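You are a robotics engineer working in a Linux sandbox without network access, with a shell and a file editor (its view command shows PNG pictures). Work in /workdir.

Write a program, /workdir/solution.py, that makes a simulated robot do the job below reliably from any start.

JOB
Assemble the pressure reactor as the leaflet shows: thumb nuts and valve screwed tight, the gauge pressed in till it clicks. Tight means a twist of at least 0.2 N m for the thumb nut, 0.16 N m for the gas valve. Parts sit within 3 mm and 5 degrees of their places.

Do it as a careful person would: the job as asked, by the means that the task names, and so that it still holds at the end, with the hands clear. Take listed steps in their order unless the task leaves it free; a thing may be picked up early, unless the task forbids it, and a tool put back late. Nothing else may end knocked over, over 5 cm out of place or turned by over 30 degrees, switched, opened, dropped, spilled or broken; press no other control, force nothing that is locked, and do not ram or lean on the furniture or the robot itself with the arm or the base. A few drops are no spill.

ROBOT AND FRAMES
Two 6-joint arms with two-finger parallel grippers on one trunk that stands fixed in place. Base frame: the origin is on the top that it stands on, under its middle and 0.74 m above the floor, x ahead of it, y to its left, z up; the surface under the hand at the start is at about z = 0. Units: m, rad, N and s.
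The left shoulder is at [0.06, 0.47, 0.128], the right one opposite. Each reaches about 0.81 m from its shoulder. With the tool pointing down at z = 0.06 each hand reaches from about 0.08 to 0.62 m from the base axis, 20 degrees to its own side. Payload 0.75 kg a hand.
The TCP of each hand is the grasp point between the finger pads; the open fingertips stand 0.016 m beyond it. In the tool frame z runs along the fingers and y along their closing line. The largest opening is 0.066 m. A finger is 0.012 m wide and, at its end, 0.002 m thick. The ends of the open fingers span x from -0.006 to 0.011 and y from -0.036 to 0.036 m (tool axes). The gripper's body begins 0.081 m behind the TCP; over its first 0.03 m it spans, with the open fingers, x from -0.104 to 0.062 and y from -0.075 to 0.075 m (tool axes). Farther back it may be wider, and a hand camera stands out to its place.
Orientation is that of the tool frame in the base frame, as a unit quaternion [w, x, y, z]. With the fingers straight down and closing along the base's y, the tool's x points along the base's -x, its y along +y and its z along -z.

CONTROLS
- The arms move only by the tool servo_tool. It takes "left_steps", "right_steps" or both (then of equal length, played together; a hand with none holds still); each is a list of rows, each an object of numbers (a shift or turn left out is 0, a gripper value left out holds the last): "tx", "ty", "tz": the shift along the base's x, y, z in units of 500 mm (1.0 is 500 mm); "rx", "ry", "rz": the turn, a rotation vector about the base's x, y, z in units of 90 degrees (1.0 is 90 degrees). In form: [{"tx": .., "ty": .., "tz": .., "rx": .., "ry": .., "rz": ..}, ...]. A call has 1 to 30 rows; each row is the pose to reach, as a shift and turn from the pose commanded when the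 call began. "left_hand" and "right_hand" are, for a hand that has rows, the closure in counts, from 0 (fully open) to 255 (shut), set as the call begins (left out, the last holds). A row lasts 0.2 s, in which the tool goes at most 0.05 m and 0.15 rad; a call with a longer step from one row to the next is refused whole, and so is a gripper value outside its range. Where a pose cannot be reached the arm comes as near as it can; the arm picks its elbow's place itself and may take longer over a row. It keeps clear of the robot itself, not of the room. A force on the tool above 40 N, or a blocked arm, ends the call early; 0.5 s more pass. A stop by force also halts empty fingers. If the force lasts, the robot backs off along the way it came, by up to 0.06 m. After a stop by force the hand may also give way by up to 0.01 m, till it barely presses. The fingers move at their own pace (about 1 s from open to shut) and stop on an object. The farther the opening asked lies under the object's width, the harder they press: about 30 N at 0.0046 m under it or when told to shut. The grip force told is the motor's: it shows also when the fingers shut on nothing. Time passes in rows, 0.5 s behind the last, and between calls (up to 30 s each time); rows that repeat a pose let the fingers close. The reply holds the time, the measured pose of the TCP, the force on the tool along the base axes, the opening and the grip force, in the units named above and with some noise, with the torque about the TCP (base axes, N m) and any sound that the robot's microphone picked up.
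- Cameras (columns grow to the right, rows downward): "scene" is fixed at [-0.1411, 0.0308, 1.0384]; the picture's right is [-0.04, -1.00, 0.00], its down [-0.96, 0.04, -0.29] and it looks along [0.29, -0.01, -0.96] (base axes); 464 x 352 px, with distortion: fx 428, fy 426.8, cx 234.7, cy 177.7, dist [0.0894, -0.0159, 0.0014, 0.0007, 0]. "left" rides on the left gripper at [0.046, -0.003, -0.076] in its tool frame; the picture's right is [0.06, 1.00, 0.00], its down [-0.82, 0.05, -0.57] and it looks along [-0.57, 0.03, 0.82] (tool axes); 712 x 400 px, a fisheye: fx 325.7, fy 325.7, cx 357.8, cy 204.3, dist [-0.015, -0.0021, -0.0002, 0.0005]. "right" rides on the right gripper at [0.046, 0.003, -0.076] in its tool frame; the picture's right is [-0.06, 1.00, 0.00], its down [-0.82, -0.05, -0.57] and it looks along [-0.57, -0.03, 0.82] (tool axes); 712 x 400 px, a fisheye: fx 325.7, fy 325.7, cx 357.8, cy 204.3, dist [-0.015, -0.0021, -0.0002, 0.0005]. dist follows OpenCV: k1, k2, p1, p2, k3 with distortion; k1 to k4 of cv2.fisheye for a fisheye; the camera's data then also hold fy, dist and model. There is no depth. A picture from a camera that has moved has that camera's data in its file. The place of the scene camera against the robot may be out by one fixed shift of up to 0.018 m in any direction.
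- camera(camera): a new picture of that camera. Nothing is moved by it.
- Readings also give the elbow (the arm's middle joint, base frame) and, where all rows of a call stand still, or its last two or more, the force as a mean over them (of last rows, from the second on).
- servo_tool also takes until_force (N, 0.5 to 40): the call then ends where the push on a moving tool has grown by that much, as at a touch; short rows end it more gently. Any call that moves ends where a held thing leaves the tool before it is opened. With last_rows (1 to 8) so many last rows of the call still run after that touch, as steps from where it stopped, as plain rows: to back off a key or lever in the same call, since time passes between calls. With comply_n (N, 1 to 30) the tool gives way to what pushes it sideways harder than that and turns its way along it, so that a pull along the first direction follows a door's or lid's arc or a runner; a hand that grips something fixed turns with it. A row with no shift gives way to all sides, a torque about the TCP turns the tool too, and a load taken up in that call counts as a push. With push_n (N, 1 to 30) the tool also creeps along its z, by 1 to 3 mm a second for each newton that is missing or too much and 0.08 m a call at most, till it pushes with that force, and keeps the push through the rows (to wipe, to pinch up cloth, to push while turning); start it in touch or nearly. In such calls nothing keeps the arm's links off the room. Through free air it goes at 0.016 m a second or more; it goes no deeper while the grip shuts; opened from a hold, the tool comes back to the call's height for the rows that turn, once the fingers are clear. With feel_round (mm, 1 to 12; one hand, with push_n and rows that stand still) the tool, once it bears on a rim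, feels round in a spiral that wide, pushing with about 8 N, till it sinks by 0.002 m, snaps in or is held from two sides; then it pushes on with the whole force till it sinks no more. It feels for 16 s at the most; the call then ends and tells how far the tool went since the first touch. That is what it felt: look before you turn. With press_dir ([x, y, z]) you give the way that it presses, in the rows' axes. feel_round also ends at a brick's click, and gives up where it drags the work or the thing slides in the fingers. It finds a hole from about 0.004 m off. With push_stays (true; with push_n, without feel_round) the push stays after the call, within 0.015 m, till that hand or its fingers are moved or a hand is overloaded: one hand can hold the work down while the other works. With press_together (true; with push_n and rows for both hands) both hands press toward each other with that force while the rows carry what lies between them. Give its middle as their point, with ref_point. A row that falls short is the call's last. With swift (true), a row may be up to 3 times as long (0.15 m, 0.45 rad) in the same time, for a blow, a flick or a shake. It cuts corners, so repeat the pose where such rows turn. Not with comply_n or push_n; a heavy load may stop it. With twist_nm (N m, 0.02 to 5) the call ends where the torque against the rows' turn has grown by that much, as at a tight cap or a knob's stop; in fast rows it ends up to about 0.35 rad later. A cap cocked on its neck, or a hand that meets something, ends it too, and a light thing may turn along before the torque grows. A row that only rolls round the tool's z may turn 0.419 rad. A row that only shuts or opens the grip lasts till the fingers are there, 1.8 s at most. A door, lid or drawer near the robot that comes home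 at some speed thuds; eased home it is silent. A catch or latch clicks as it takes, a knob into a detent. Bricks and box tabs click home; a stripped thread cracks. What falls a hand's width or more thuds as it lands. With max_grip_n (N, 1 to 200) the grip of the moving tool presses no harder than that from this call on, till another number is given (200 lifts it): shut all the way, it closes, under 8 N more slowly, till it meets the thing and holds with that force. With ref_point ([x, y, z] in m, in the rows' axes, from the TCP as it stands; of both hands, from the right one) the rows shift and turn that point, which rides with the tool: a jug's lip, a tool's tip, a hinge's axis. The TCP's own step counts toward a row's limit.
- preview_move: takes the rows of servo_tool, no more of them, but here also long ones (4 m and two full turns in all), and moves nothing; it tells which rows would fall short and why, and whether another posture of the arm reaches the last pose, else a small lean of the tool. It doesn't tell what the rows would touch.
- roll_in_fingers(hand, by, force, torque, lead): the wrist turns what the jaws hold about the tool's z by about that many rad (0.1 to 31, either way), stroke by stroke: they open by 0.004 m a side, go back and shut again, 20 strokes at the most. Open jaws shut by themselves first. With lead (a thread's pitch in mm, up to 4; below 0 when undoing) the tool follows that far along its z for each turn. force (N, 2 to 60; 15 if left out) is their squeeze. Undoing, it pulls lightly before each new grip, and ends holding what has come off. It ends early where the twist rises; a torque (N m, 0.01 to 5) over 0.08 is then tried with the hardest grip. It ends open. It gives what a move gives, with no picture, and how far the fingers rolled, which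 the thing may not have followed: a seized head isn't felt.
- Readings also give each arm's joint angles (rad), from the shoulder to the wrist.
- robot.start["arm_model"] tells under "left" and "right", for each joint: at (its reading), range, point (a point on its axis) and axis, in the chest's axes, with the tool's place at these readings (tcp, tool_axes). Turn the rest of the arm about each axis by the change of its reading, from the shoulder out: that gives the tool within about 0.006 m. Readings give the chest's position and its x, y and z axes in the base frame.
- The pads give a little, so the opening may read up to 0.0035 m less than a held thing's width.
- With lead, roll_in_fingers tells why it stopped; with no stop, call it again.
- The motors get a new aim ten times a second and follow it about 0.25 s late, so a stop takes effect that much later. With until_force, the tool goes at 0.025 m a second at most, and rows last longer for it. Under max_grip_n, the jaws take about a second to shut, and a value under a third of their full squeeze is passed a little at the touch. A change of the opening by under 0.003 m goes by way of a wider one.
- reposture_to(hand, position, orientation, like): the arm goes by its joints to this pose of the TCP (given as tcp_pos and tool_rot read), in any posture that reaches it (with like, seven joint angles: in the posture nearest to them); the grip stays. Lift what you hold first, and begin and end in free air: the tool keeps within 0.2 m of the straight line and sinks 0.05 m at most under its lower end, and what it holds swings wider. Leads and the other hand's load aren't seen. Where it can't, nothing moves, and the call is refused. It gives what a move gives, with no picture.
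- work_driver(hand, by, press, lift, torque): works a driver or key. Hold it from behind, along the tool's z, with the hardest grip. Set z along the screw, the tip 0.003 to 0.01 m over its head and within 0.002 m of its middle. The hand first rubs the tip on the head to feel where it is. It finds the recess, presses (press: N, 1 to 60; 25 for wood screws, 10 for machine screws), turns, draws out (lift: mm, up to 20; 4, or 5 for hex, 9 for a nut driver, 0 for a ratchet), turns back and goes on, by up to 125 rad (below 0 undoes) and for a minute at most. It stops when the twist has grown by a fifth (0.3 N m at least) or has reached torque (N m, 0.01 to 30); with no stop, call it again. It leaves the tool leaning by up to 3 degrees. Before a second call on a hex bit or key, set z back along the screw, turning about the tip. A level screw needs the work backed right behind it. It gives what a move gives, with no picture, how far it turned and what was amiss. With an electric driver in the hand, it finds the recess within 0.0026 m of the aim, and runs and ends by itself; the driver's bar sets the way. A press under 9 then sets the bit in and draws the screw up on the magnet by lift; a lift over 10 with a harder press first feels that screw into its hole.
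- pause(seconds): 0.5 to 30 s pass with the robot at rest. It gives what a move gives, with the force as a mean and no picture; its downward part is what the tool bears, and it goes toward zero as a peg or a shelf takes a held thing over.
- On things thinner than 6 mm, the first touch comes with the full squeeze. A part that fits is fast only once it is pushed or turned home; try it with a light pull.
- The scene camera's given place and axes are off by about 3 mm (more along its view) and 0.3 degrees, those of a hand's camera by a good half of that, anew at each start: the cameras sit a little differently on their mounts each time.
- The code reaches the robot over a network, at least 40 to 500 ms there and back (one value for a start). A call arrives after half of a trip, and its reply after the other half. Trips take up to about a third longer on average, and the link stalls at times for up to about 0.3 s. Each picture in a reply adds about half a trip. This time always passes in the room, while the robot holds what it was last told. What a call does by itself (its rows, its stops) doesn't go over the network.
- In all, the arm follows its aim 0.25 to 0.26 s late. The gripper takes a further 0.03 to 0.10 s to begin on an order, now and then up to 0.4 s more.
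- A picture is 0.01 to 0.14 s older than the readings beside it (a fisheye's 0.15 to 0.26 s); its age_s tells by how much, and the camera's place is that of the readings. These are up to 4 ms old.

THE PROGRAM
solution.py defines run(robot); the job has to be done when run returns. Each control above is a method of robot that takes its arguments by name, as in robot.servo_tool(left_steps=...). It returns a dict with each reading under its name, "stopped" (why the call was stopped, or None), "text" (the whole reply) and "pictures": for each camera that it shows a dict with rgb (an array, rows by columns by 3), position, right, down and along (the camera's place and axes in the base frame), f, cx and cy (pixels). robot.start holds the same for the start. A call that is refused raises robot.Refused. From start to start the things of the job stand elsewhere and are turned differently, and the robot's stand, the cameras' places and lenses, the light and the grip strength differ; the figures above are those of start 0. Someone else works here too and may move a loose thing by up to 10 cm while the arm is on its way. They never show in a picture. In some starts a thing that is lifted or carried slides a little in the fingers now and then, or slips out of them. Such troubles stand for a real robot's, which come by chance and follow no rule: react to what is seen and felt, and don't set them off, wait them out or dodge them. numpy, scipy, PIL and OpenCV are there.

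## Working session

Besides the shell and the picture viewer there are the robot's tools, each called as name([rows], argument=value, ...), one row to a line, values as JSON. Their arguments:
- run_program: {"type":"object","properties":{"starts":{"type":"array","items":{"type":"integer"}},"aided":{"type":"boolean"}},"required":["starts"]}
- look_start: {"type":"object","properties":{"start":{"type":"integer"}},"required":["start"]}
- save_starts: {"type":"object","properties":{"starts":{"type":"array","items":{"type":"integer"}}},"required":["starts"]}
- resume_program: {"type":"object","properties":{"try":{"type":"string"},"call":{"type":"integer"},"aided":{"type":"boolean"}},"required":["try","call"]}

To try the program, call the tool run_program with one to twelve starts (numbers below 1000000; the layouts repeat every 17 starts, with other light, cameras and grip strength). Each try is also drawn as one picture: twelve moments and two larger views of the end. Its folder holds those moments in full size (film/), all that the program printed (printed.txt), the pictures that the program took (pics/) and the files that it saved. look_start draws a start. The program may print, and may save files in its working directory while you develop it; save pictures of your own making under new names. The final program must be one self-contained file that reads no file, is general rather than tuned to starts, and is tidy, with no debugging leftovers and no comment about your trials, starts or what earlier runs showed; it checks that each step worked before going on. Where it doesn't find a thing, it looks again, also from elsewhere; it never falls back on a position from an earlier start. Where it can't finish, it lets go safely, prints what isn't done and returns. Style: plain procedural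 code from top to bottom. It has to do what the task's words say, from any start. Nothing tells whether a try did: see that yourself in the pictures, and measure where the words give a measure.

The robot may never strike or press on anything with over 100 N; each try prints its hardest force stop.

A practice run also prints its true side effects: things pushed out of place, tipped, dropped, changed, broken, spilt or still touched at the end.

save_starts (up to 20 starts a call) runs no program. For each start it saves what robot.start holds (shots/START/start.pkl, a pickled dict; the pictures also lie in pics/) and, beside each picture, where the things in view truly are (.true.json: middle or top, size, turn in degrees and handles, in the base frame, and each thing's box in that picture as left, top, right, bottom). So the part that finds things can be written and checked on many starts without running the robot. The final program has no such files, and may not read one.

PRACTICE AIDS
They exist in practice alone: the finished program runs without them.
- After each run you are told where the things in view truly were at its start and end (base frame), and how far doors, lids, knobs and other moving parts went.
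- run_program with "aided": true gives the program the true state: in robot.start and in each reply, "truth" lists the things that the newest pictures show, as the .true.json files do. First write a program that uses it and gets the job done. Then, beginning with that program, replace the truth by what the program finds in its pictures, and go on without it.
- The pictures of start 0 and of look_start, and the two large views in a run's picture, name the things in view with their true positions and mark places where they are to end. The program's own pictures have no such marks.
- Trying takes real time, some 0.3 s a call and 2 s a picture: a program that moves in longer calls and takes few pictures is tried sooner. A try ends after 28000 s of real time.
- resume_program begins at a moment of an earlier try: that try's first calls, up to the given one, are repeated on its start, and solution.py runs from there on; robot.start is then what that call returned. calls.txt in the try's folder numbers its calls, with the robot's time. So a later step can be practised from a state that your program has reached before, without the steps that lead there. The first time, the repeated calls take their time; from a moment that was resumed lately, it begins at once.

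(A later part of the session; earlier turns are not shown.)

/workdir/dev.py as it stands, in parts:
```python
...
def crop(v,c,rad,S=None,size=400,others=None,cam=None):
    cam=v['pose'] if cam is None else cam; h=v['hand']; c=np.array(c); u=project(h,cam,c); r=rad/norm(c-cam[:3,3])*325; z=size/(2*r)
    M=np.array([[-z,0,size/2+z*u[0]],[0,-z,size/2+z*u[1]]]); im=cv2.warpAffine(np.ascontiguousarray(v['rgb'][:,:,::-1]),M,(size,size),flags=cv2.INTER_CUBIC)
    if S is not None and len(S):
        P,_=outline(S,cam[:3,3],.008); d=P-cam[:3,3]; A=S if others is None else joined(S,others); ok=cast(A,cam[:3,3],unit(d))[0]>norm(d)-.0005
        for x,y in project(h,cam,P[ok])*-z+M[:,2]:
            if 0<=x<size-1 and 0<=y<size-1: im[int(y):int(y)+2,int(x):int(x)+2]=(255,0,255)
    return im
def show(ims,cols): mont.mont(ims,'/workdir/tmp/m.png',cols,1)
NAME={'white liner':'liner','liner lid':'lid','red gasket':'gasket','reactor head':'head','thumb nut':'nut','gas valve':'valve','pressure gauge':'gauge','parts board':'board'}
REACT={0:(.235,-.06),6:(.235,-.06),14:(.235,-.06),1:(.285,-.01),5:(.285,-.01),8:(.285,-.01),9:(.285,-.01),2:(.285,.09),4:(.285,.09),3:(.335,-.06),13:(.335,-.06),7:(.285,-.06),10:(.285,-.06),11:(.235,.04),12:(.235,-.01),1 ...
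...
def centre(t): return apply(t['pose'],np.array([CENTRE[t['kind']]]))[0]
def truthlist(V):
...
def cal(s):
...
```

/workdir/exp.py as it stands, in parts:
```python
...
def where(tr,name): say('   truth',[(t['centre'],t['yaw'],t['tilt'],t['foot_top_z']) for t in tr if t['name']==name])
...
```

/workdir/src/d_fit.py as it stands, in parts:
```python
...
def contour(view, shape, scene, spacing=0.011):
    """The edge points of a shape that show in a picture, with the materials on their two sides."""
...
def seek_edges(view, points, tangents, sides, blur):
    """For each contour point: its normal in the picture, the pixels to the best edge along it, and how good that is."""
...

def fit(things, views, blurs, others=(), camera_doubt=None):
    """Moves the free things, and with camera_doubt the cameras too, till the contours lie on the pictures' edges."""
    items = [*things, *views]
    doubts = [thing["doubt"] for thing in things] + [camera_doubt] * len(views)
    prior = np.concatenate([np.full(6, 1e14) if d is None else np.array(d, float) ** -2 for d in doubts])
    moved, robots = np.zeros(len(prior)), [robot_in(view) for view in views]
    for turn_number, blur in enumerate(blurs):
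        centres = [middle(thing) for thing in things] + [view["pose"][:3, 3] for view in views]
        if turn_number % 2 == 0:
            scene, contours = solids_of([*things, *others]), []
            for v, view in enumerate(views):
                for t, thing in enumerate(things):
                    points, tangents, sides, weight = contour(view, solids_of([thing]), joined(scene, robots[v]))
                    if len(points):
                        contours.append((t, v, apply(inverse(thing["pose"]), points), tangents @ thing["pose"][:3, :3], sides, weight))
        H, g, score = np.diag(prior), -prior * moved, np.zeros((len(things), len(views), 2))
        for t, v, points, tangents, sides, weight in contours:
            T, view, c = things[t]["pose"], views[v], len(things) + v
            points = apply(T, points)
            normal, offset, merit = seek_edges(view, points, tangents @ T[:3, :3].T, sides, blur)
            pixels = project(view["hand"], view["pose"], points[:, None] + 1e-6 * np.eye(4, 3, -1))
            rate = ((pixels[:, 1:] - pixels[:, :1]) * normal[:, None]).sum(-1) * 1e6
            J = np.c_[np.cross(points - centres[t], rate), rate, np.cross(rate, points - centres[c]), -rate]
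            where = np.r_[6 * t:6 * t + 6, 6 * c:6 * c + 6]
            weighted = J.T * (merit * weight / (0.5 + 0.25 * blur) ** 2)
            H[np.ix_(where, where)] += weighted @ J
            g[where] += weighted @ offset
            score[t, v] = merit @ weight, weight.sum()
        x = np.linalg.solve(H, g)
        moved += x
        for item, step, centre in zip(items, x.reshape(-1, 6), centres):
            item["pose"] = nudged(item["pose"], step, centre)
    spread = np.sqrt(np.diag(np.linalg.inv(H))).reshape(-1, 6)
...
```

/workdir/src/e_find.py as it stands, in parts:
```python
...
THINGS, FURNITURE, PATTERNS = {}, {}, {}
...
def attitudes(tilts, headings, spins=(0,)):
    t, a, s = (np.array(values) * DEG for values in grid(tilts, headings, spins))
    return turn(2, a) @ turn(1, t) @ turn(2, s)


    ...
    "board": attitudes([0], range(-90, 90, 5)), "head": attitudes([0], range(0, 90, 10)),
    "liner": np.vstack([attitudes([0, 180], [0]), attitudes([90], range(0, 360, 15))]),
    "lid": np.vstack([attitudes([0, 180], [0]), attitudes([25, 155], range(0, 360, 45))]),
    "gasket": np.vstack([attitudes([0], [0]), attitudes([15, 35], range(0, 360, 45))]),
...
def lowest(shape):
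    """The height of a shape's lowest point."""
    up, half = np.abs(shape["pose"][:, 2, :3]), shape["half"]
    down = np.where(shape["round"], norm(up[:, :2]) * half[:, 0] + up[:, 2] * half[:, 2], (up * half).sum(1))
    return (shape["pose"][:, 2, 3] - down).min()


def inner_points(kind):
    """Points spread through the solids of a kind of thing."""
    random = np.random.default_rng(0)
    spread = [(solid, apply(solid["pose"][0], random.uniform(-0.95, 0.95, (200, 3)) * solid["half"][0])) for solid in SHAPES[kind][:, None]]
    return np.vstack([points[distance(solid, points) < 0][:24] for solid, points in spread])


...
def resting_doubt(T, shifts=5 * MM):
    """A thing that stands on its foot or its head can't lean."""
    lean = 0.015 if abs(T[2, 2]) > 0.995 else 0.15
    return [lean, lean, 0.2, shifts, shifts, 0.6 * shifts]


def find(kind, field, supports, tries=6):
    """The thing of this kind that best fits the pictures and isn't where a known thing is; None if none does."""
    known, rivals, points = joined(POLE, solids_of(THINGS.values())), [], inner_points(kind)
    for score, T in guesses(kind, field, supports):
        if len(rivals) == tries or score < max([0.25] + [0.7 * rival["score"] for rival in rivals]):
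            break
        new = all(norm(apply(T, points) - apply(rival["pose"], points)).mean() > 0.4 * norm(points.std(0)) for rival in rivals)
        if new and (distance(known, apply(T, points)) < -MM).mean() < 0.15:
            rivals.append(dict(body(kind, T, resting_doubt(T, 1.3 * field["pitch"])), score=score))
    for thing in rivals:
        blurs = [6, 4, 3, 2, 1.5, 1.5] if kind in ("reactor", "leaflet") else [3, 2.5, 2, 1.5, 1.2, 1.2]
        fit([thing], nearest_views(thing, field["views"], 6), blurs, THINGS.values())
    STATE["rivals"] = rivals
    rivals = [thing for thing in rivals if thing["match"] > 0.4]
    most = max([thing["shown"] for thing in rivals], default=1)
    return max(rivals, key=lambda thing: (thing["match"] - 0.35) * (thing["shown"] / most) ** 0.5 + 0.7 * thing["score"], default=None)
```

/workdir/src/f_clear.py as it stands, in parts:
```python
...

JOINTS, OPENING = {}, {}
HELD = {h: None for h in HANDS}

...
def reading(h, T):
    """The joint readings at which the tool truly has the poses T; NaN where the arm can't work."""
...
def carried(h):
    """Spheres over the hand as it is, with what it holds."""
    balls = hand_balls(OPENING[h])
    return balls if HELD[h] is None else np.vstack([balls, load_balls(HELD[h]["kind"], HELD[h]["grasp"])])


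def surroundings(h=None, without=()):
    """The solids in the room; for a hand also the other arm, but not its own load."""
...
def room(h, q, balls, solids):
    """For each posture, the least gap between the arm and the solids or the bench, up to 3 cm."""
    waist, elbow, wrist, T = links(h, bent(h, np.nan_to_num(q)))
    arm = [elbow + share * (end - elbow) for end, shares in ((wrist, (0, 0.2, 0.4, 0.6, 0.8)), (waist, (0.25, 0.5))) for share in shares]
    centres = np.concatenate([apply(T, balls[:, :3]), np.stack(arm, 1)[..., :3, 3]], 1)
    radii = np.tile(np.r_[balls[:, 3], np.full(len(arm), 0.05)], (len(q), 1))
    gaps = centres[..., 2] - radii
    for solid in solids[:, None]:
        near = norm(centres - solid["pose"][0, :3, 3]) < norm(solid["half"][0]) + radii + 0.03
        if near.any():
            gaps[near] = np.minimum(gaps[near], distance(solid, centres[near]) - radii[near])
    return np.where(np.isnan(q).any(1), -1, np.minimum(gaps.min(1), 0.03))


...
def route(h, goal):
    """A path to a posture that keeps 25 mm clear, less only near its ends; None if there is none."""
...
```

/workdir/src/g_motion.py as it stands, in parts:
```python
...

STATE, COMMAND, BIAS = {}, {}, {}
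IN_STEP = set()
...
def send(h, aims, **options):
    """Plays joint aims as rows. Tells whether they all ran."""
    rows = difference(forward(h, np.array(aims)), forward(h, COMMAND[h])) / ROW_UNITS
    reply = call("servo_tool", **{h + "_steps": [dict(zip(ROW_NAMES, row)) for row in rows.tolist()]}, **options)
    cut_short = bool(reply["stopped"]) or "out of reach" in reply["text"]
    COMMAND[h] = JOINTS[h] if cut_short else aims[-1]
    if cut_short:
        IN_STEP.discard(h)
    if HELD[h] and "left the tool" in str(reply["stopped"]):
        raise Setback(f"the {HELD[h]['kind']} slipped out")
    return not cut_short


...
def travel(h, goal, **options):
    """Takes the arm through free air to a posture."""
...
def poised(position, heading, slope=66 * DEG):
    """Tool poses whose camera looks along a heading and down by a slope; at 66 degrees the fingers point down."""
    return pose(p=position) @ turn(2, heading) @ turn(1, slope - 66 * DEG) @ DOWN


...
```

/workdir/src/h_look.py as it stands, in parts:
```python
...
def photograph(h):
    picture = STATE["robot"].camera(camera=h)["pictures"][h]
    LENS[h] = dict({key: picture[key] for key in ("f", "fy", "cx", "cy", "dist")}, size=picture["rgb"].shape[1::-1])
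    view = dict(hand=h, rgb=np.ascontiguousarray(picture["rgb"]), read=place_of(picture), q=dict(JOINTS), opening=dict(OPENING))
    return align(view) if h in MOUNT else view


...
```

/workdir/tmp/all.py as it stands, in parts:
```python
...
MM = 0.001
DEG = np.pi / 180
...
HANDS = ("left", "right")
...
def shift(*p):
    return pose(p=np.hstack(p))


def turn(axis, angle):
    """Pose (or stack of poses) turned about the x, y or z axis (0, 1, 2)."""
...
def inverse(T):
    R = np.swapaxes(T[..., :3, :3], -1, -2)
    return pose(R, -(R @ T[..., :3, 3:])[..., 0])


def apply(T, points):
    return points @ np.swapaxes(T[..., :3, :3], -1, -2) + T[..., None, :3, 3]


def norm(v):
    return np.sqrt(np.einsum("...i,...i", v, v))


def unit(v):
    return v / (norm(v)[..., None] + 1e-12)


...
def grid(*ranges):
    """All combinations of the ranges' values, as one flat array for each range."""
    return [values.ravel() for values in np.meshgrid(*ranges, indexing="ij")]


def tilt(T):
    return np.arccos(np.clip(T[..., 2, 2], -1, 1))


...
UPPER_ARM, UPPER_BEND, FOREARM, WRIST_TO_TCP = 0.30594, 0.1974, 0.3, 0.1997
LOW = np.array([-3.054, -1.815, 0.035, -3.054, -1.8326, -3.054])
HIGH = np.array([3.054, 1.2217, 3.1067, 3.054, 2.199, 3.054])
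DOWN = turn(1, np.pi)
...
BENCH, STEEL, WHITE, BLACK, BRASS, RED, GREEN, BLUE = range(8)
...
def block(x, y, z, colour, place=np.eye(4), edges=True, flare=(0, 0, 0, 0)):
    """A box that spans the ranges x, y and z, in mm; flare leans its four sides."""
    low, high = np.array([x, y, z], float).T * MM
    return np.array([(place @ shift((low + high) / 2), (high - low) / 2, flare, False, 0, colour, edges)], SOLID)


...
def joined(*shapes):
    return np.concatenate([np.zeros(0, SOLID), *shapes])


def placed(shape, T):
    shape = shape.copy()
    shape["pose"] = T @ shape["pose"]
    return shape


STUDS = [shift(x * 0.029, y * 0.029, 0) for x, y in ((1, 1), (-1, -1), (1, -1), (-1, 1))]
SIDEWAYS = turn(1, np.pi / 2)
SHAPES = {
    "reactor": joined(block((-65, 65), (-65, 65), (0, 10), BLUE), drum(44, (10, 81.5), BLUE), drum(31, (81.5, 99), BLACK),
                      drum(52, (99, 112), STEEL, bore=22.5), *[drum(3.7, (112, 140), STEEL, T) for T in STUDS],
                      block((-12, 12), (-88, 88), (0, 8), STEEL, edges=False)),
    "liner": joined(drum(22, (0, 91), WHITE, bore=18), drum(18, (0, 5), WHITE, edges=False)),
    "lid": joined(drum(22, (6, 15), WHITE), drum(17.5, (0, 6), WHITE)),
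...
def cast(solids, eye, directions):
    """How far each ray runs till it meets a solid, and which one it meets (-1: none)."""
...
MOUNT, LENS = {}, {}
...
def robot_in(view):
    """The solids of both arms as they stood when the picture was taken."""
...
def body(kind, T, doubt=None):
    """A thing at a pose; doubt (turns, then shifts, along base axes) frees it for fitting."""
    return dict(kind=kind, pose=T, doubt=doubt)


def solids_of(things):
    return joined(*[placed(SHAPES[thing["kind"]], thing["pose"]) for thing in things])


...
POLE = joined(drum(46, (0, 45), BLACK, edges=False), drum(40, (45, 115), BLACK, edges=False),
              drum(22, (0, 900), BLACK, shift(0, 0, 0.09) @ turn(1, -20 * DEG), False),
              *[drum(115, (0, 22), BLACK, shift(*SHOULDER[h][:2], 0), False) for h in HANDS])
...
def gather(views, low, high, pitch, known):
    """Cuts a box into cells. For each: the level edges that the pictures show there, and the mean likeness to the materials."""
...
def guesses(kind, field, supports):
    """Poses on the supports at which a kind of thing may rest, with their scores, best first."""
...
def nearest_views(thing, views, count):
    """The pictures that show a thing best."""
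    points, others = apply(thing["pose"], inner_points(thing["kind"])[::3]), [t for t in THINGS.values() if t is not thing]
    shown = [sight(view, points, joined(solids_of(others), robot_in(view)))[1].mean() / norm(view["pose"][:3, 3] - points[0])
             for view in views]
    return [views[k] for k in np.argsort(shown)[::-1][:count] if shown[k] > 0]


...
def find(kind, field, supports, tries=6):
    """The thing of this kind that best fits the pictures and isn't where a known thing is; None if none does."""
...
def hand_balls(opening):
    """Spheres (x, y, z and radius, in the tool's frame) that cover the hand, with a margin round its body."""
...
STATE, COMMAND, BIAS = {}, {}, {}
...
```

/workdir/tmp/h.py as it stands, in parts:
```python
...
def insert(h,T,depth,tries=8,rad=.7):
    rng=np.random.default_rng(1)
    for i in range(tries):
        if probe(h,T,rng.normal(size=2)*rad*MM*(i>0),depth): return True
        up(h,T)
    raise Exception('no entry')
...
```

```bash
cd /workdir && cat > tmp/t3.py <<'E'
import sys; sys.path.insert(0,'/workdir')
from dev import *
s=119; V=cal(s); TL=truthlist(V); u=[u for u in TL if 'gauge' in u['name']][0]; print(u)
F=gather(V,(.1,-.48,0),(.3,-.25,.106),.004,POLE)
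t=find('gauge',F,[0,.012]); print([(round(float(r['match']),2),round(float(r['score']),2),round(tilt(r['pose'])/DEG),(centre(r)*1e3).round()) for r in STATE['rivals']])
g=[next(G) for G in [guesses('gauge',F,[0])] for _ in range(5)]; print([(round(float(a),2),(T[:3,3]*1e3).round(),round(tilt(T)/DEG)) for a,T in g])
b=body('gauge',shift(u['centre'])); S=solids_of([STATE['rivals'][0]]) if STATE['rivals'] else placed(SHAPES['gauge'],g[0][1])
ims=[crop(v,u['centre'],.06,S,300) for v in nearest_views(b,V,4)]
s=112; V=cal(s); c=np.array([.371,.047,.046]); b=body('liner',shift(c-[0,0,.046]))
ims+=[crop(v,c,.07,None,300) for v in nearest_views(b,V,4)]
show(ims,4)
E
python3 tmp/t3.py
```

```text
{'name': 'pressure gauge', 'centre': [0.177, -0.368, 0.019], 'size': [0.05, 0.022, 0.075], 'yaw': -23.0, 'tilt': 65, 'foot_top_z': [-0.018, 0.056]}
[(0.33, 0.59, 86, array([ 183., -344.,   22.])), (0.24, 0.59, 93, array([ 184., -343.,   21.])), (0.28, 0.54, 93, array([ 185., -344.,   12.])), (0.31, 0.53, 98, array([ 183., -345.,   11.])), (0.27, 0.53, 100, array([ 187., -347.,   20.])), (0.35, 0.52, 112, array([ 190., -346.,   20.]))]
[(0.58, array([ 214., -324.,   33.]), 108), (0.58, array([ 214., -320.,   33.]), 108), (0.54, array([ 212., -323.,   11.]), 90), (0.53, array([ 212., -323.,   11.]), 90), (0.53, array([ 216., -323.,   22.]), 90)]
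```

View /workdir/tmp/m.png

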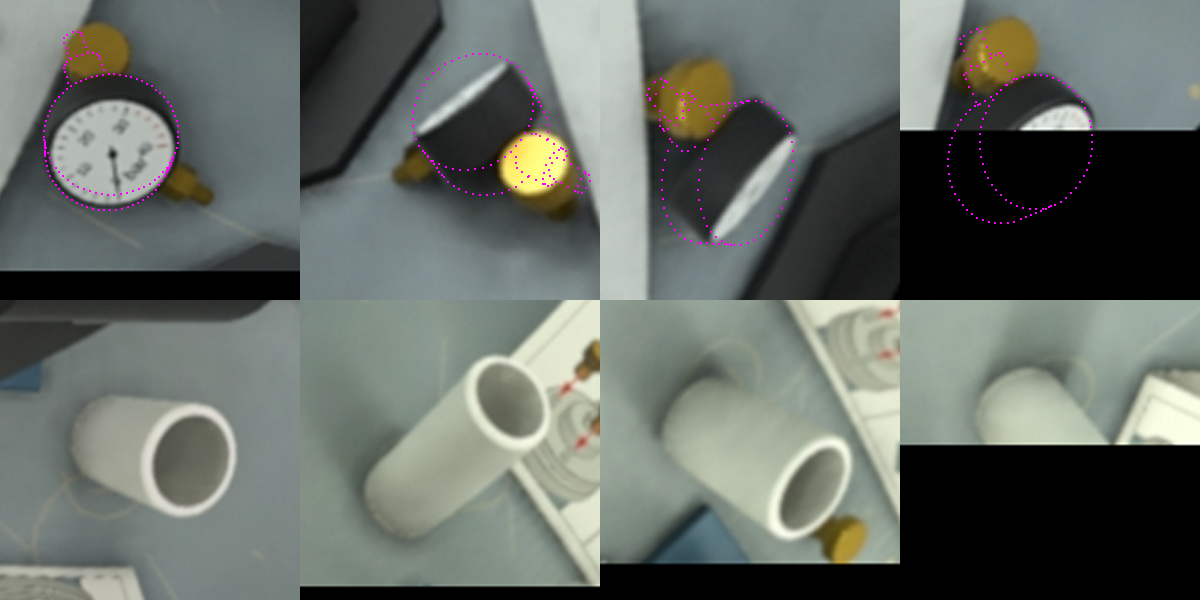

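```bash
cd /workdir && python3 - <<'E'
s=open('src/e_find.py').read()
s=s.replace('''np.vstack([attitudes([0, 180], [0]), attitudes([90], range(0, 360, 15))]),
    "lid"''','''np.vstack([attitudes([0], [0]), attitudes([90], range(0, 360, 15))]),
    "lid"''')
s=s.replace('''        blurs = [6, 4, 3, 2, 1.5, 1.5] if kind in ("reactor", "leaflet") else [3, 2.5, 2, 1.5, 1.2, 1.2]
''','''        blurs = [6, 4, 3, 2, 1.5, 1.5] if field["pitch"] > 5 * MM else [3, 2.5, 2, 1.5, 1.2, 1.2]
''')
s=s.replace('''    lean = 0.015 if abs(T[2, 2]) > 0.995 else 0.15''','''    lean = 0.015 if abs(T[2, 2]) > 0.995 else 0.15''')
open('src/e_find.py','w').write(s)

s=open('src/d_fit.py').read()
s=s.replace('''def fit(things, views, blurs, others=(), camera_doubt=None):
    """Moves the free things, and with camera_doubt the cameras too, till the contours lie on the pictures' edges."""
    items = [*things, *views]
    doubts = [thing["doubt"] for thing in things] + [camera_doubt] * len(views)
    prior = np.concatenate([np.full(6, 1e14) if d is None else np.array(d, float) ** -2 for d in doubts])
    moved, robots = np.zeros(len(prior)), [robot_in(view) for view in views]
''','''def fit(things, views, blurs, others=()):
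    """Moves the things, and the cameras that are in doubt, till the contours lie on the pictures' edges."""
    items = [*things, *views]
    prior = np.concatenate([np.array(item.get("doubt") or [1e-7] * 6) ** -2 for item in items])
    moved = np.zeros(len(prior))
''')
s=s.replace('''            for v, view in enumerate(views):
                for t, thing in enumerate(things):
                    points, tangents, sides, weight = contour(view, solids_of([thing]), joined(scene, robots[v]))''','''            for v, view in enumerate(views):
                solids = joined(scene, robot_in(view))
                for t, thing in enumerate(things):
                    points, tangents, sides, weight = contour(view, solids_of([thing]), solids)''')
s=s.replace('''            normal, offset, merit = seek_edges(view, points, tangents @ T[:3, :3].T, sides, blur)
''','''            reach = blur * max(1, 0.22 / norm(points.mean(0) - centres[c]))
            normal, offset, merit = seek_edges(view, points, tangents @ T[:3, :3].T, sides, reach)
''').replace("(0.5 + 0.25 * blur) ** 2","(0.5 + 0.25 * reach) ** 2")
open('src/d_fit.py','w').write(s)

s=open('src/f_clear.py').read()
s=s.replace("    gaps = centres[..., 2] - radii\n","    gaps = centres[..., 2] - radii - STATE[\"level\"]\n")
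s=s.replace("JOINTS, OPENING = {}, {}\n","STATE, JOINTS, OPENING = dict(level=0.0), {}, {}\n")
open('src/f_clear.py','w').write(s)
s=open('src/g_motion.py').read()
s=s.replace("STATE, COMMAND, BIAS = {}, {}, {}","COMMAND, BIAS = {}, {}")
s=s.replace('''    if cut_short:
        IN_STEP.discard(h)
''','''    if cut_short:
        IN_STEP.clear()
''')
open('src/g_motion.py','w').write(s)
E
cat >> src/h_look.py <<'E'


def viewpoint(h, points, solids, distances, slopes, taken):
    """The posture from which a camera best sees points, unlike the views already taken; None if there is none."""
    centre = points.mean(0)
    far, heading, slope = grid(distances, np.arange(0, 360, 15) * DEG, np.array(slopes) * DEG)
    T = poised(np.zeros(3), heading, slope - 8 * DEG)
    gaze = T[:, :3, :3] @ turn(1, -16 * DEG)[:3, 2]
    eyes = centre - far[:, None] * gaze
    T[:, :3, 3] = eyes - T[:, :3, :3] @ MOUNT[h][:3, 3]
    q = reading(h, T)
    merit = -2 * far - 0.04 * norm(np.nan_to_num(q) - JOINTS[h])
    for view in taken:
        merit -= 0.9 * (gaze @ unit(centre - view["pose"][:3, 3])) ** 4
    free = np.flatnonzero(room(h, q, carried(h), surroundings(h)) > 0.024)
    for k in free:
        merit[k] += (cast(solids, eyes[k], unit(points - eyes[k]))[0] > norm(points - eyes[k])).mean()
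    return next((q[k] for k in free[np.argsort(-merit[free])][:5] if route(h, q[k]) is not None), None)


def look_at(h, points, solids, distances, slopes, taken=()):
    """A picture of points past the solids, as a list that is empty where the arm has no place to stand."""
    goal = viewpoint(h, points, solids, distances, slopes, taken)
    if goal is None:
        return []
    travel(h, goal)
    return [photograph(h)]


def points_of(thing):
    return apply(thing["pose"], inner_points(thing["kind"])[::3])
E
cat > src/i_stock.py <<'E'


# ---------------------------------------------------------------- taking stock

NUTS = ("first nut", "second nut", "third nut", "fourth nut")
PARTS = ("head", "gasket", "liner", "lid", *NUTS, "valve", "gauge")
SUPPORTS = dict(head=(0.02, 0.012, 0), gasket=(0.026, 0.012, 0))
BENCH_BOX = np.array([[-0.06, -0.48, 0], [0.6, 0.54, 0.106]])


def kind_of(name):
    return name.split()[-1]


def find_parts(names, views, box):
    """Looks for parts in a box of space, and notes those that it finds."""
    field = gather(views, *box, 4 * MM, joined(POLE, solids_of(THINGS.values())))
    for name in names:
        kind = kind_of(name)
        thing = find(kind, field, [0] if kind == "board" else SUPPORTS.get(kind, (0, 0.012)))
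        if thing and thing["match"] > 0.48:
            THINGS[name] = thing
            if kind == "gasket" and thing["pose"][2, 3] > 0.019:
                THINGS.setdefault("stand", body("stand", thing["pose"]))


def take_stock(views):
    """Finds the reactor, what stands round it and the parts. Tells whether the reactor was found."""
    THINGS.clear()
    field = gather(views, (0.1, -0.6, 0), (0.7, 0.4, 0.125), 8 * MM, POLE)
    for kind in ("reactor", "leaflet"):
        thing = find(kind, field, [0], 8)
        if thing is None:
            return False
        THINGS[kind] = thing
    find_parts(("first board", "second board", *PARTS), views, BENCH_BOX)
    feet = np.array([lowest(solids_of([thing])) for thing in THINGS.values()])
    STATE["level"] = np.median(feet[np.argsort(np.abs(feet))[:7]])
    behind, beside = THINGS["leaflet"]["pose"][0, 3], THINGS["reactor"]["pose"][1, 3]
    FURNITURE["wall"] = block((0, 200), (-900, 900), (0, 900), WHITE, shift(behind + 0.13, 0, 0), False)
    FURNITURE["equipment"] = joined(*[block((160, 900), ends, (0, 210), WHITE, shift(0, beside, 0), False)
                                      for ends in ((-900, -440), (580, 900))])
    return True
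E
cat > tmp/t4.py <<'E'
import sys; sys.path.insert(0,'/workdir')
from dev import *
for s in map(int,sys.argv[1:]):
    V=cal(s); t0=time.process_time(); TL=truthlist(V); o=[]; take_stock(V)
    pickle.dump((THINGS,FURNITURE,STATE['level']),open('/workdir/tmp/w_%d.pkl'%s,'wb'))
    off=np.r_[THINGS['reactor']['pose'][:2,3]-REACT[s%17],0]
    for n in PARTS:
        k=kind_of(n); tr=[u for u in TL if NAME[u['name']]==k]; t=THINGS.get(n)
        if t is None: o.append('NO '+k); continue
        if not tr: o.append('??'+k); continue
        c=centre(t)-off; u=min(tr,key=lambda u:norm(u['centre']-c)); e=norm(u['centre']-c)*1e3; dt=tilt(t['pose'])/DEG-u['tilt']
        o.append('%s%s %d/%d %.2f'%('**' if e>8 or abs(dt)>8 else '',k[:3],e,dt,t['match']))
    print(s,'lev %.1f'%(STATE['level']*1e3),' | '.join(o),'cpu %.0f'%(time.process_time()-t0),flush=True)
E
export OMP_NUM_THREADS=1; (python3 tmp/t4.py 119 112 118 111 115 102 103 104 105 106 > tmp/o1.txt 2>&1 &  python3 tmp/t4.py 107 108 109 110 113 114 116 117 122 > tmp/o2.txt 2>&1 &) ; sleep 5; cat tmp/o1.txt
```

```text
(no output)
```

```bash
cd /workdir && cat > src/j_plan.py <<'E'


# ---------------------------------------------------------------- choosing grasps

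def grasps(frame, width, depth, azimuths=range(0, 360, 15), cost=0.0):
    """Grasps across a drum or block whose axis is the frame's z; the fingertips reach past its middle by depth (mm)."""
    play, pitch, azimuth = grid([8, 4.5], np.arange(-168, 181, 12), azimuths)
    tools = frame @ turn(2, azimuth * DEG) @ turn(1, pitch * DEG) @ DOWN @ shift(0, 0, (depth - 16) * MM)
    slant = np.arccos(np.clip(-tools[:, 2, 2], -1, 1))
    return [dict(tools=tools[play == p], pitch=pitch[play == p], cost=cost + 1.2 * slant[play == p], width=width * MM,
                 opening=min(width + 2 * p, 66) * MM) for p in (8, 4.5) if p == 8 or width < 55]


GRASPS = {
    "liner": grasps(shift(0, 0, 0.077), 44, 11), "lid": grasps(shift(0, 0, 0.011), 44, 4),
    "gasket": grasps(shift(0, 0, 0.003), 58, 6), "head": grasps(shift(0, 0, 0.0175), 52, 5),
    "nut": grasps(shift(0, 0, 0.025), 25.2, 7),
    "valve": grasps(shift(0, 0, 0.033), 25.2, 8, (0, 180)) + grasps(shift(0, 0, 0.052), 18, 5, cost=0.3),
    "gauge": grasps(shift(0, 0, 0.05), 21.6, 8, (90, 270)) + grasps(shift(0, 0, 0.05) @ SIDEWAYS, 49.6, 6, cost=0.3),
}
# Heights of a part's foot over the reactor's: where it first touches, where it is let go, and where it ends.
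HEIGHTS = {"liner": (0.112, 0.056, 0.032), "lid": (0.123, 0.118, 0.117), "gasket": (0.132, 0.12, 0.112),
           "head": (0.14, 0.118, 0.118), "nut": (0.14, 0.134, 0.1265), "valve": (0.16, 0.154, 0.149),
           "gauge": (0.209, 0.196, 0.196)}
ANY_HEADING = attitudes([0], range(0, 360, 15))
HEADINGS = dict(head=attitudes([0], range(0, 360, 90)), gauge=attitudes([0], [180]))


def seat_of(name):
    """The foot of the upright line on which a part belongs."""
    return THINGS["reactor"]["pose"] @ (STUDS[NUTS.index(name)] if name in NUTS else np.eye(4))


def goals_of(name):
    """The poses at which a part may be let go on the reactor, and how far over them it is brought first."""
    touch, release, _ = HEIGHTS[kind_of(name)]
    return seat_of(name) @ shift(release * Z) @ HEADINGS.get(name, ANY_HEADING), max(touch, 0.13) + 0.03 - release


def ease(h, tools, opening, solids, rise):
    """How much room and reach the hand has to come to poses and to rise from them: up to 2, or -inf for too little."""
    ways = np.array([tools, tools @ shift(0, 0, -0.02), tools @ shift(0, 0, -0.045), shift(rise * Z) @ tools])
    q = reading(h, ways)
    limits = np.minimum(q - LOW, HIGH - q).min(-1) - 0.15
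    reach = np.min([limits / 0.3, (q[..., 2] - UPPER_BEND - 17 * DEG) / (15 * DEG), (q[..., 4] - 0.35) / 0.25], (0, 1))
    gap, balls = np.where(reach > 0, 0.008, 0), hand_balls(opening)
    for postures in q[:3]:
        able = gap > 1.5 * MM
        if able.any():
            gap[able] = np.minimum(gap[able], room(h, postures[able], balls, solids))
    return np.where(gap > 1.5 * MM, gap / 0.008 + np.minimum(reach, 1), -np.inf)


def pickings(thing, others):
    """The ways in which a thing can be picked up, best first."""
    ways, solids = [], joined(others, solids_of([thing]))
    for h in HANDS:
        for number, family in enumerate(GRASPS[thing["kind"]]):
            scores = ease(h, thing["pose"] @ family["tools"], family["opening"], solids, 0.05) - family["cost"]
            ways += [dict(family, hand=h, tool=family["tools"][k], score=scores[k], like=(h, number // 2, family["pitch"][k]))
                     for k in np.flatnonzero(np.isfinite(scores))]
    return sorted(ways, key=lambda way: -way["score"])


def best_move(ways, goals, rise, others):
    """Of the ways to pick a thing up, the one that also suits one of the goals best; None if none suits."""
    best, tried = dict(score=-np.inf), set()
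    for way in ways:
        if way["score"] + 2 <= best["score"]:
            break
        key = way["like"] if len(goals) == len(ANY_HEADING) else (way["hand"], way["tool"].tobytes())
        if key not in tried:
            tried.add(key)
            scores = way["score"] + ease(way["hand"], goals @ way["tool"], way["width"] + 9 * MM, others, rise)
            if scores.max() > best["score"]:
                best = dict(way, score=scores.max(), goal=goals[scores.argmax()])
    return best if "goal" in best else None
E
cat > tmp/t5.py <<'E'
import sys; sys.path.insert(0,'/workdir')
from dev import *
BARE=SHAPES['reactor']
for s in map(int,sys.argv[1:]):
    V=cal(s); a,b,STATE['level']=pickle.load(open('/workdir/tmp/w_%d.pkl'%s,'rb')); THINGS.update(a); FURNITURE.update(b); SHAPES['reactor']=BARE; t0=time.process_time(); o=[]
    for n in ('liner','lid','gasket','head',*NUTS,'valve','gauge'):
        t=THINGS.get(n); k=kind_of(n)
        if t is not None:
            others=surroundings(without=[t]); W=pickings(t,others); m=best_move(W,*goals_of(n),others)
            tl='[%d]'%(tilt(t['pose'])/DEG) if tilt(t['pose'])>.2 else ''
            o.append('%s%s %s%d/%d %.1f'%(k[:3],tl,m['hand'][0],m['like'][1],m['like'][2],m['score']) if m else '**%s%s %d'%(k[:3],tl,len(W))); del THINGS[n]
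        SHAPES['reactor']=joined(SHAPES['reactor'],placed(SHAPES[k],inverse(THINGS['reactor']['pose'])@seat_of(n)@shift(0,0,HEIGHTS[k][2] if k!='nut' else .134)))
    print(s,s%17,' | '.join(o),'cpu %.0f'%(time.process_time()-t0),flush=True)
E
sleep 420; cat tmp/o1.txt tmp/o2.txt
```

```text
119 lev 0.0 hea 4/0 0.65 | gas 4/2 0.78 | lin 4/0 0.78 | lid 3/0 0.76 | nut 1/0 0.82 | nut 3/1 0.78 | nut 1/0 0.64 | nut 4/1 0.71 | val 2/0 0.71 | NO gauge cpu 68
112 lev -0.8 hea 3/0 0.61 | gas 3/2 0.68 | lin 1/0 0.71 | lid 6/0 0.70 | nut 2/0 0.85 | nut 4/0 0.80 | nut 2/1 0.69 | nut 1/1 0.67 | val 1/0 0.67 | gau 4/1 0.73 cpu 54
118 lev 0.9 hea 1/0 0.70 | gas 1/1 0.82 | lin 2/0 0.79 | lid 2/1 0.67 | nut 2/0 0.87 | nut 1/0 0.85 | nut 1/0 0.79 | nut 1/0 0.67 | val 2/0 0.70 | gau 1/-2 0.76 cpu 45
111 lev -0.3 hea 0/0 0.70 | gas 0/1 0.81 | lin 0/0 0.86 | lid 2/0 0.69 | nut 0/0 0.88 | nut 1/0 0.86 | nut 2/0 0.86 | nut 1/-1 0.73 | val 1/0 0.65 | gau 1/1 0.81 cpu 59
115 lev 0.2 hea 2/0 0.70 | gas 2/1 0.81 | lin 2/0 0.86 | lid 4/1 0.83 | nut 0/0 0.77 | nut 0/0 0.80 | nut 2/0 0.80 | nut 1/0 0.84 | val 4/0 0.76 | gau 1/1 0.83 cpu 39
102 lev -2.5 hea 4/0 0.62 | gas 4/2 0.72 | lin 4/1 0.62 | lid 5/1 0.52 | nut 1/0 0.70 | nut 3/1 0.72 | nut 2/0 0.76 | nut 3/1 0.60 | val 2/0 0.71 | gau 4/-2 0.63 cpu 35
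103 lev -1.1 hea 3/0 0.67 | gas 4/1 0.73 | lin 2/0 0.68 | lid 3/0 0.60 | nut 0/1 0.84 | nut 0/1 0.87 | nut 2/0 0.83 | nut 6/0 0.81 | val 1/1 0.70 | gau 1/1 0.80 cpu 30
104 lev -0.0 hea 2/0 0.68 | gas 2/3 0.80 | lin 2/1 0.82 | lid 2/1 0.75 | nut 0/1 0.88 | nut 1/0 0.91 | nut 0/1 0.77 | nut 1/1 0.87 | val 3/0 0.75 | NO gauge cpu 33
105 lev -0.1 hea 2/0 0.67 | gas 2/1 0.84 | lin 4/0 0.77 | lid 5/1 0.83 | nut 2/0 0.88 | nut 1/0 0.86 | nut 3/1 0.89 | nut 3/1 0.86 | val 4/2 0.51 | gau 2/0 0.81 cpu 37
106 lev -1.3 hea 1/0 0.71 | gas 1/4 0.77 | lin 1/1 0.58 | lid 4/0 0.65 | nut 3/1 0.79 | nut 1/0 0.79 | nut 2/1 0.80 | nut 2/0 0.79 | val 1/0 0.64 | gau 1/0 0.78 cpu 41
107 lev -1.0 hea 2/0 0.75 | gas 2/0 0.83 | lin 3/0 0.91 | lid 2/1 0.66 | nut 4/0 0.79 | nut 1/1 0.82 | nut 2/0 0.82 | nut 3/1 0.87 | val 1/0 0.64 | gau 2/1 0.81 cpu 60
108 lev -0.5 hea 1/0 0.72 | gas 1/1 0.80 | lin 0/0 0.86 | lid 2/1 0.66 | nut 2/0 0.88 | nut 0/-1 0.62 | nut 2/0 0.78 | nut 1/0 0.77 | val 1/0 0.69 | gau 1/0 0.69 cpu 50
109 lev 0.8 hea 2/0 0.71 | gas 1/0 0.81 | lin 2/0 0.84 | lid 1/0 0.83 | nut 0/0 0.87 | nut 1/1 0.90 | nut 1/0 0.91 | nut 1/1 0.84 | val 1/0 0.69 | gau 3/1 0.86 cpu 50
110 lev -0.1 hea 1/0 0.68 | gas 2/2 0.77 | lin 2/0 0.61 | lid 3/0 0.69 | nut 2/0 0.80 | nut 3/0 0.80 | nut 2/-1 0.78 | nut 4/0 0.77 | val 4/0 0.72 | gau 5/1 0.80 cpu 48
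113 lev 0.6 hea 1/0 0.75 | gas 1/0 0.82 | lin 1/0 0.82 | lid 1/0 0.75 | nut 2/0 0.83 | nut 1/0 0.71 | nut 2/0 0.72 | nut 1/0 0.61 | val 2/0 0.70 | gau 1/0 0.74 cpu 42
114 lev 1.1 hea 2/0 0.64 | gas 3/0 0.73 | lin 1/0 0.73 | lid 2/0 0.64 | nut 1/0 0.84 | nut 4/0 0.78 | nut 3/0 0.79 | nut 1/0 0.72 | val 3/0 0.68 | gau 1/1 0.68 cpu 39
116 lev -1.2 hea 3/0 0.63 | gas 3/1 0.63 | lin 4/0 0.75 | lid 4/0 0.74 | nut 2/0 0.88 | nut 3/0 0.85 | nut 5/0 0.89 | nut 3/0 0.73 | val 4/1 0.70 | gau 6/1 0.66 cpu 33
117 lev 2.8 hea 3/0 0.68 | gas 2/2 0.78 | lin 3/1 0.82 | lid 3/0 0.76 | nut 2/0 0.81 | nut 4/0 0.78 | nut 3/1 0.72 | nut 4/-1 0.76 | val 5/0 0.68 | gau 3/-1 0.63 cpu 40
122 lev -0.2 hea 2/0 0.68 | gas 3/1 0.80 | lin 4/0 0.81 | lid 4/0 0.75 | nut 2/1 0.86 | nut 3/0 0.81 | nut 1/0 0.83 | nut 2/2 0.78 | val 2/0 0.59 | gau 1/0 0.82 cpu 44
```

```bash
cd /workdir && export OMP_NUM_THREADS=1; cat > tmp/t3.py <<'E'
import sys; sys.path.insert(0,'/workdir')
from dev import *
ims=[]
for s in (119,104):
    V=cal(s); a,b,STATE['level']=pickle.load(open('/workdir/tmp/w_%d.pkl'%s,'rb')); THINGS.update(a); TL=truthlist(V); u=[u for u in TL if 'gauge' in u['name']][0]; print(u)
    F=gather(V,*BENCH_BOX,.004,joined(POLE,solids_of(THINGS.values())))
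    t=find('gauge',F,[0,.012]); print([(round(float(r['match']),2),round(float(r['score']),2),round(tilt(r['pose'])/DEG),(centre(r)*1e3).round()) for r in STATE['rivals']])
    b=body('gauge',shift(u['centre'])); S=solids_of([STATE['rivals'][0]]) if STATE['rivals'] else None
    ims+=[crop(v,u['centre'],.06,S,300) for v in nearest_views(b,V,4)]
show(ims,4)
E
python3 tmp/t3.py > tmp/o1.txt 2>&1 & python3 tmp/t5.py 102 103 104 105 106 107 108 109 110 111 112 113 114 115 116 117 118; wait; cat tmp/o1.txt
```

```text
102 0 lin l0/24 3.0 | lid l0/36 2.2 | gas l0/-12 2.7 | hea l0/-12 3.0 | nut r0/0 4.0 | nut l0/24 3.5 | nut r0/0 4.0 | nut r0/0 3.6 | val r0/0 3.9 | **gau[62] 83 cpu 7
103 1 lin l0/-12 3.7 | lid l0/0 3.1 | gas l0/0 3.0 | hea l0/12 3.0 | nut r0/-12 3.7 | nut r0/-12 3.7 | nut r0/0 3.8 | nut r0/-12 3.7 | val r0/-12 3.7 | gau r0/-24 3.5 cpu 7
104 2 lin l0/0 4.0 | lid l0/0 3.6 | gas l0/0 3.1 | hea l0/0 3.4 | nut l0/12 3.7 | nut l0/12 3.7 | nut r0/-24 3.2 | nut l0/12 3.7 | val r0/-24 2.9 cpu 5
105 3 lin l0/-36 2.7 | lid l0/24 2.6 | gas l0/24 2.4 | hea l0/24 2.7 | nut r0/-12 3.7 | nut r0/0 4.0 | nut r0/0 4.0 | nut r0/0 4.0 | val[56] r0/-12 3.7 | gau r0/12 3.7 cpu 5
106 4 lin l0/0 4.0 | lid l0/0 3.1 | gas l0/0 3.1 | hea l0/0 3.4 | nut r0/-36 3.2 | nut l0/0 4.0 | nut l0/-12 3.7 | nut l0/-12 3.7 | val l1/-24 2.3 | gau l0/12 3.7 cpu 6
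107 5 lin l0/-12 3.7 | lid l0/0 3.2 | gas l0/0 3.0 | hea l0/12 3.0 | nut r0/-12 3.7 | nut r0/12 3.7 | nut r0/0 4.0 | nut r0/-12 3.7 | val r1/24 2.5 | gau r1/-84 3.4 cpu 5
108 6 lin l0/-24 3.0 | lid r0/-12 2.9 | gas l0/-12 2.7 | hea l0/-12 3.0 | nut r0/0 4.0 | **nut[178] 0 | nut r0/0 4.0 | nut r0/0 3.9 | val r1/12 2.9 | gau r0/-12 3.7 cpu 5
109 7 lin l0/-24 3.0 | lid l0/-12 2.6 | gas r0/-12 2.7 | hea l0/-24 2.7 | nut r0/-12 3.7 | nut r0/0 4.0 | nut r0/0 4.0 | nut r0/0 4.0 | val r0/0 3.9 | gau r0/-12 3.7 cpu 5
110 8 lin l0/-12 3.6 | lid l0/12 3.0 | gas l0/12 2.7 | hea l0/12 3.0 | nut l0/-12 3.7 | nut r0/0 4.0 | **nut[73] 0 | nut r0/-12 3.7 | val r0/12 3.7 | gau r0/-24 3.5 cpu 4
111 9 lin l0/-12 3.6 | lid l0/12 2.9 | gas l0/12 2.7 | hea l0/-12 3.0 | nut r0/-12 3.7 | nut r0/0 4.0 | nut r0/0 3.9 | nut[88] r0/-72 1.8 | val[89] r1/-48 2.3 | gau r0/24 3.4 cpu 4
112 10 lin r0/-12 3.3 | lid l0/24 2.6 | gas l0/-24 2.4 | hea r0/-24 2.7 | nut r0/-12 3.1 | nut r0/0 4.0 | nut r0/36 3.2 | nut l0/36 3.2 | val r0/12 3.7 | gau r0/-12 3.7 cpu 4
113 11 lin l0/0 4.0 | lid l0/12 3.1 | gas l0/0 3.1 | hea l0/0 3.4 | nut r0/-24 3.5 | nut[73] r0/48 2.2 | nut[89] r0/-48 2.5 | nut r0/-12 3.7 | val r0/-12 3.7 | gau l1/-72 3.2 cpu 4
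114 12 lin l0/-12 3.7 | lid l0/0 3.7 | gas l0/0 3.1 | hea l0/0 3.4 | nut r0/-12 3.7 | nut r0/0 4.0 | nut r0/0 4.0 | nut r0/24 3.1 | val r0/12 3.7 | **gau[108] 47 cpu 4
115 13 lin l0/-36 2.7 | lid l0/24 2.7 | gas l0/24 2.4 | hea l0/24 2.7 | nut l0/36 2.8 | nut l0/36 3.2 | nut r0/0 3.9 | nut l0/24 3.5 | val r0/12 3.7 | gau r1/108 2.6 cpu 4
116 14 lin l0/-24 3.0 | lid l0/-12 3.2 | gas l0/-12 2.7 | hea l0/-12 3.0 | nut r0/0 4.0 | nut r0/0 4.0 | nut r0/0 4.0 | nut r0/0 4.0 | val r0/12 3.6 | gau[125] r0/-84 2.2 cpu 4
117 15 lin l0/24 3.3 | lid l0/12 3.2 | gas l0/12 2.7 | hea l0/-12 3.0 | nut r0/-24 3.5 | nut r0/0 4.0 | nut r0/-12 3.7 | nut[88] r0/-72 2.2 | val r0/12 3.7 | **gau[88] 5 cpu 3
118 16 lin l0/-12 3.7 | lid l0/12 2.8 | gas l0/0 3.1 | hea l0/0 3.4 | nut r0/-12 3.7 | nut l0/-12 3.7 | nut r0/0 4.0 | nut r0/-12 3.6 | val r1/-12 3.1 | gau[87] r1/36 1.7 cpu 4
{'name': 'pressure gauge', 'centre': [0.177, -0.368, 0.019], 'size': [0.05, 0.022, 0.075], 'yaw': -23.0, 'tilt': 65, 'foot_top_z': [-0.018, 0.056]}
[(0.27, 0.51, 106, array([ 182., -345.,   32.])), (0.75, 0.48, 64, array([ 172., -364.,   19.])), (0.52, 0.47, 126, array([ 178., -344.,   32.])), (0.31, 0.45, 103, array([ 182., -346.,   32.])), (0.59, 0.45, 64, array([ 173., -364.,   19.])), (0.78, 0.44, 64, array([ 172., -364.,   19.]))]
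{'name': 'pressure gauge', 'centre': [0.25, 0.012, 0.038], 'size': [0.05, 0.022, 0.075], 'yaw': -17.0, 'tilt': 0, 'foot_top_z': [0.0, 0.075]}
[(0.2, 0.39, 70, array([ 284., -429.,   19.])), (0.19, 0.39, 87, array([ 296., -432.,   13.])), (0.14, 0.39, 61, array([ 279., -421.,   23.])), (0.18, 0.38, 56, array([ 281., -410.,   38.])), (0.11, 0.38, 63, array([ 277., -391.,   26.])), (0.13, 0.38, 63, array([ 281., -403.,   25.]))]
```

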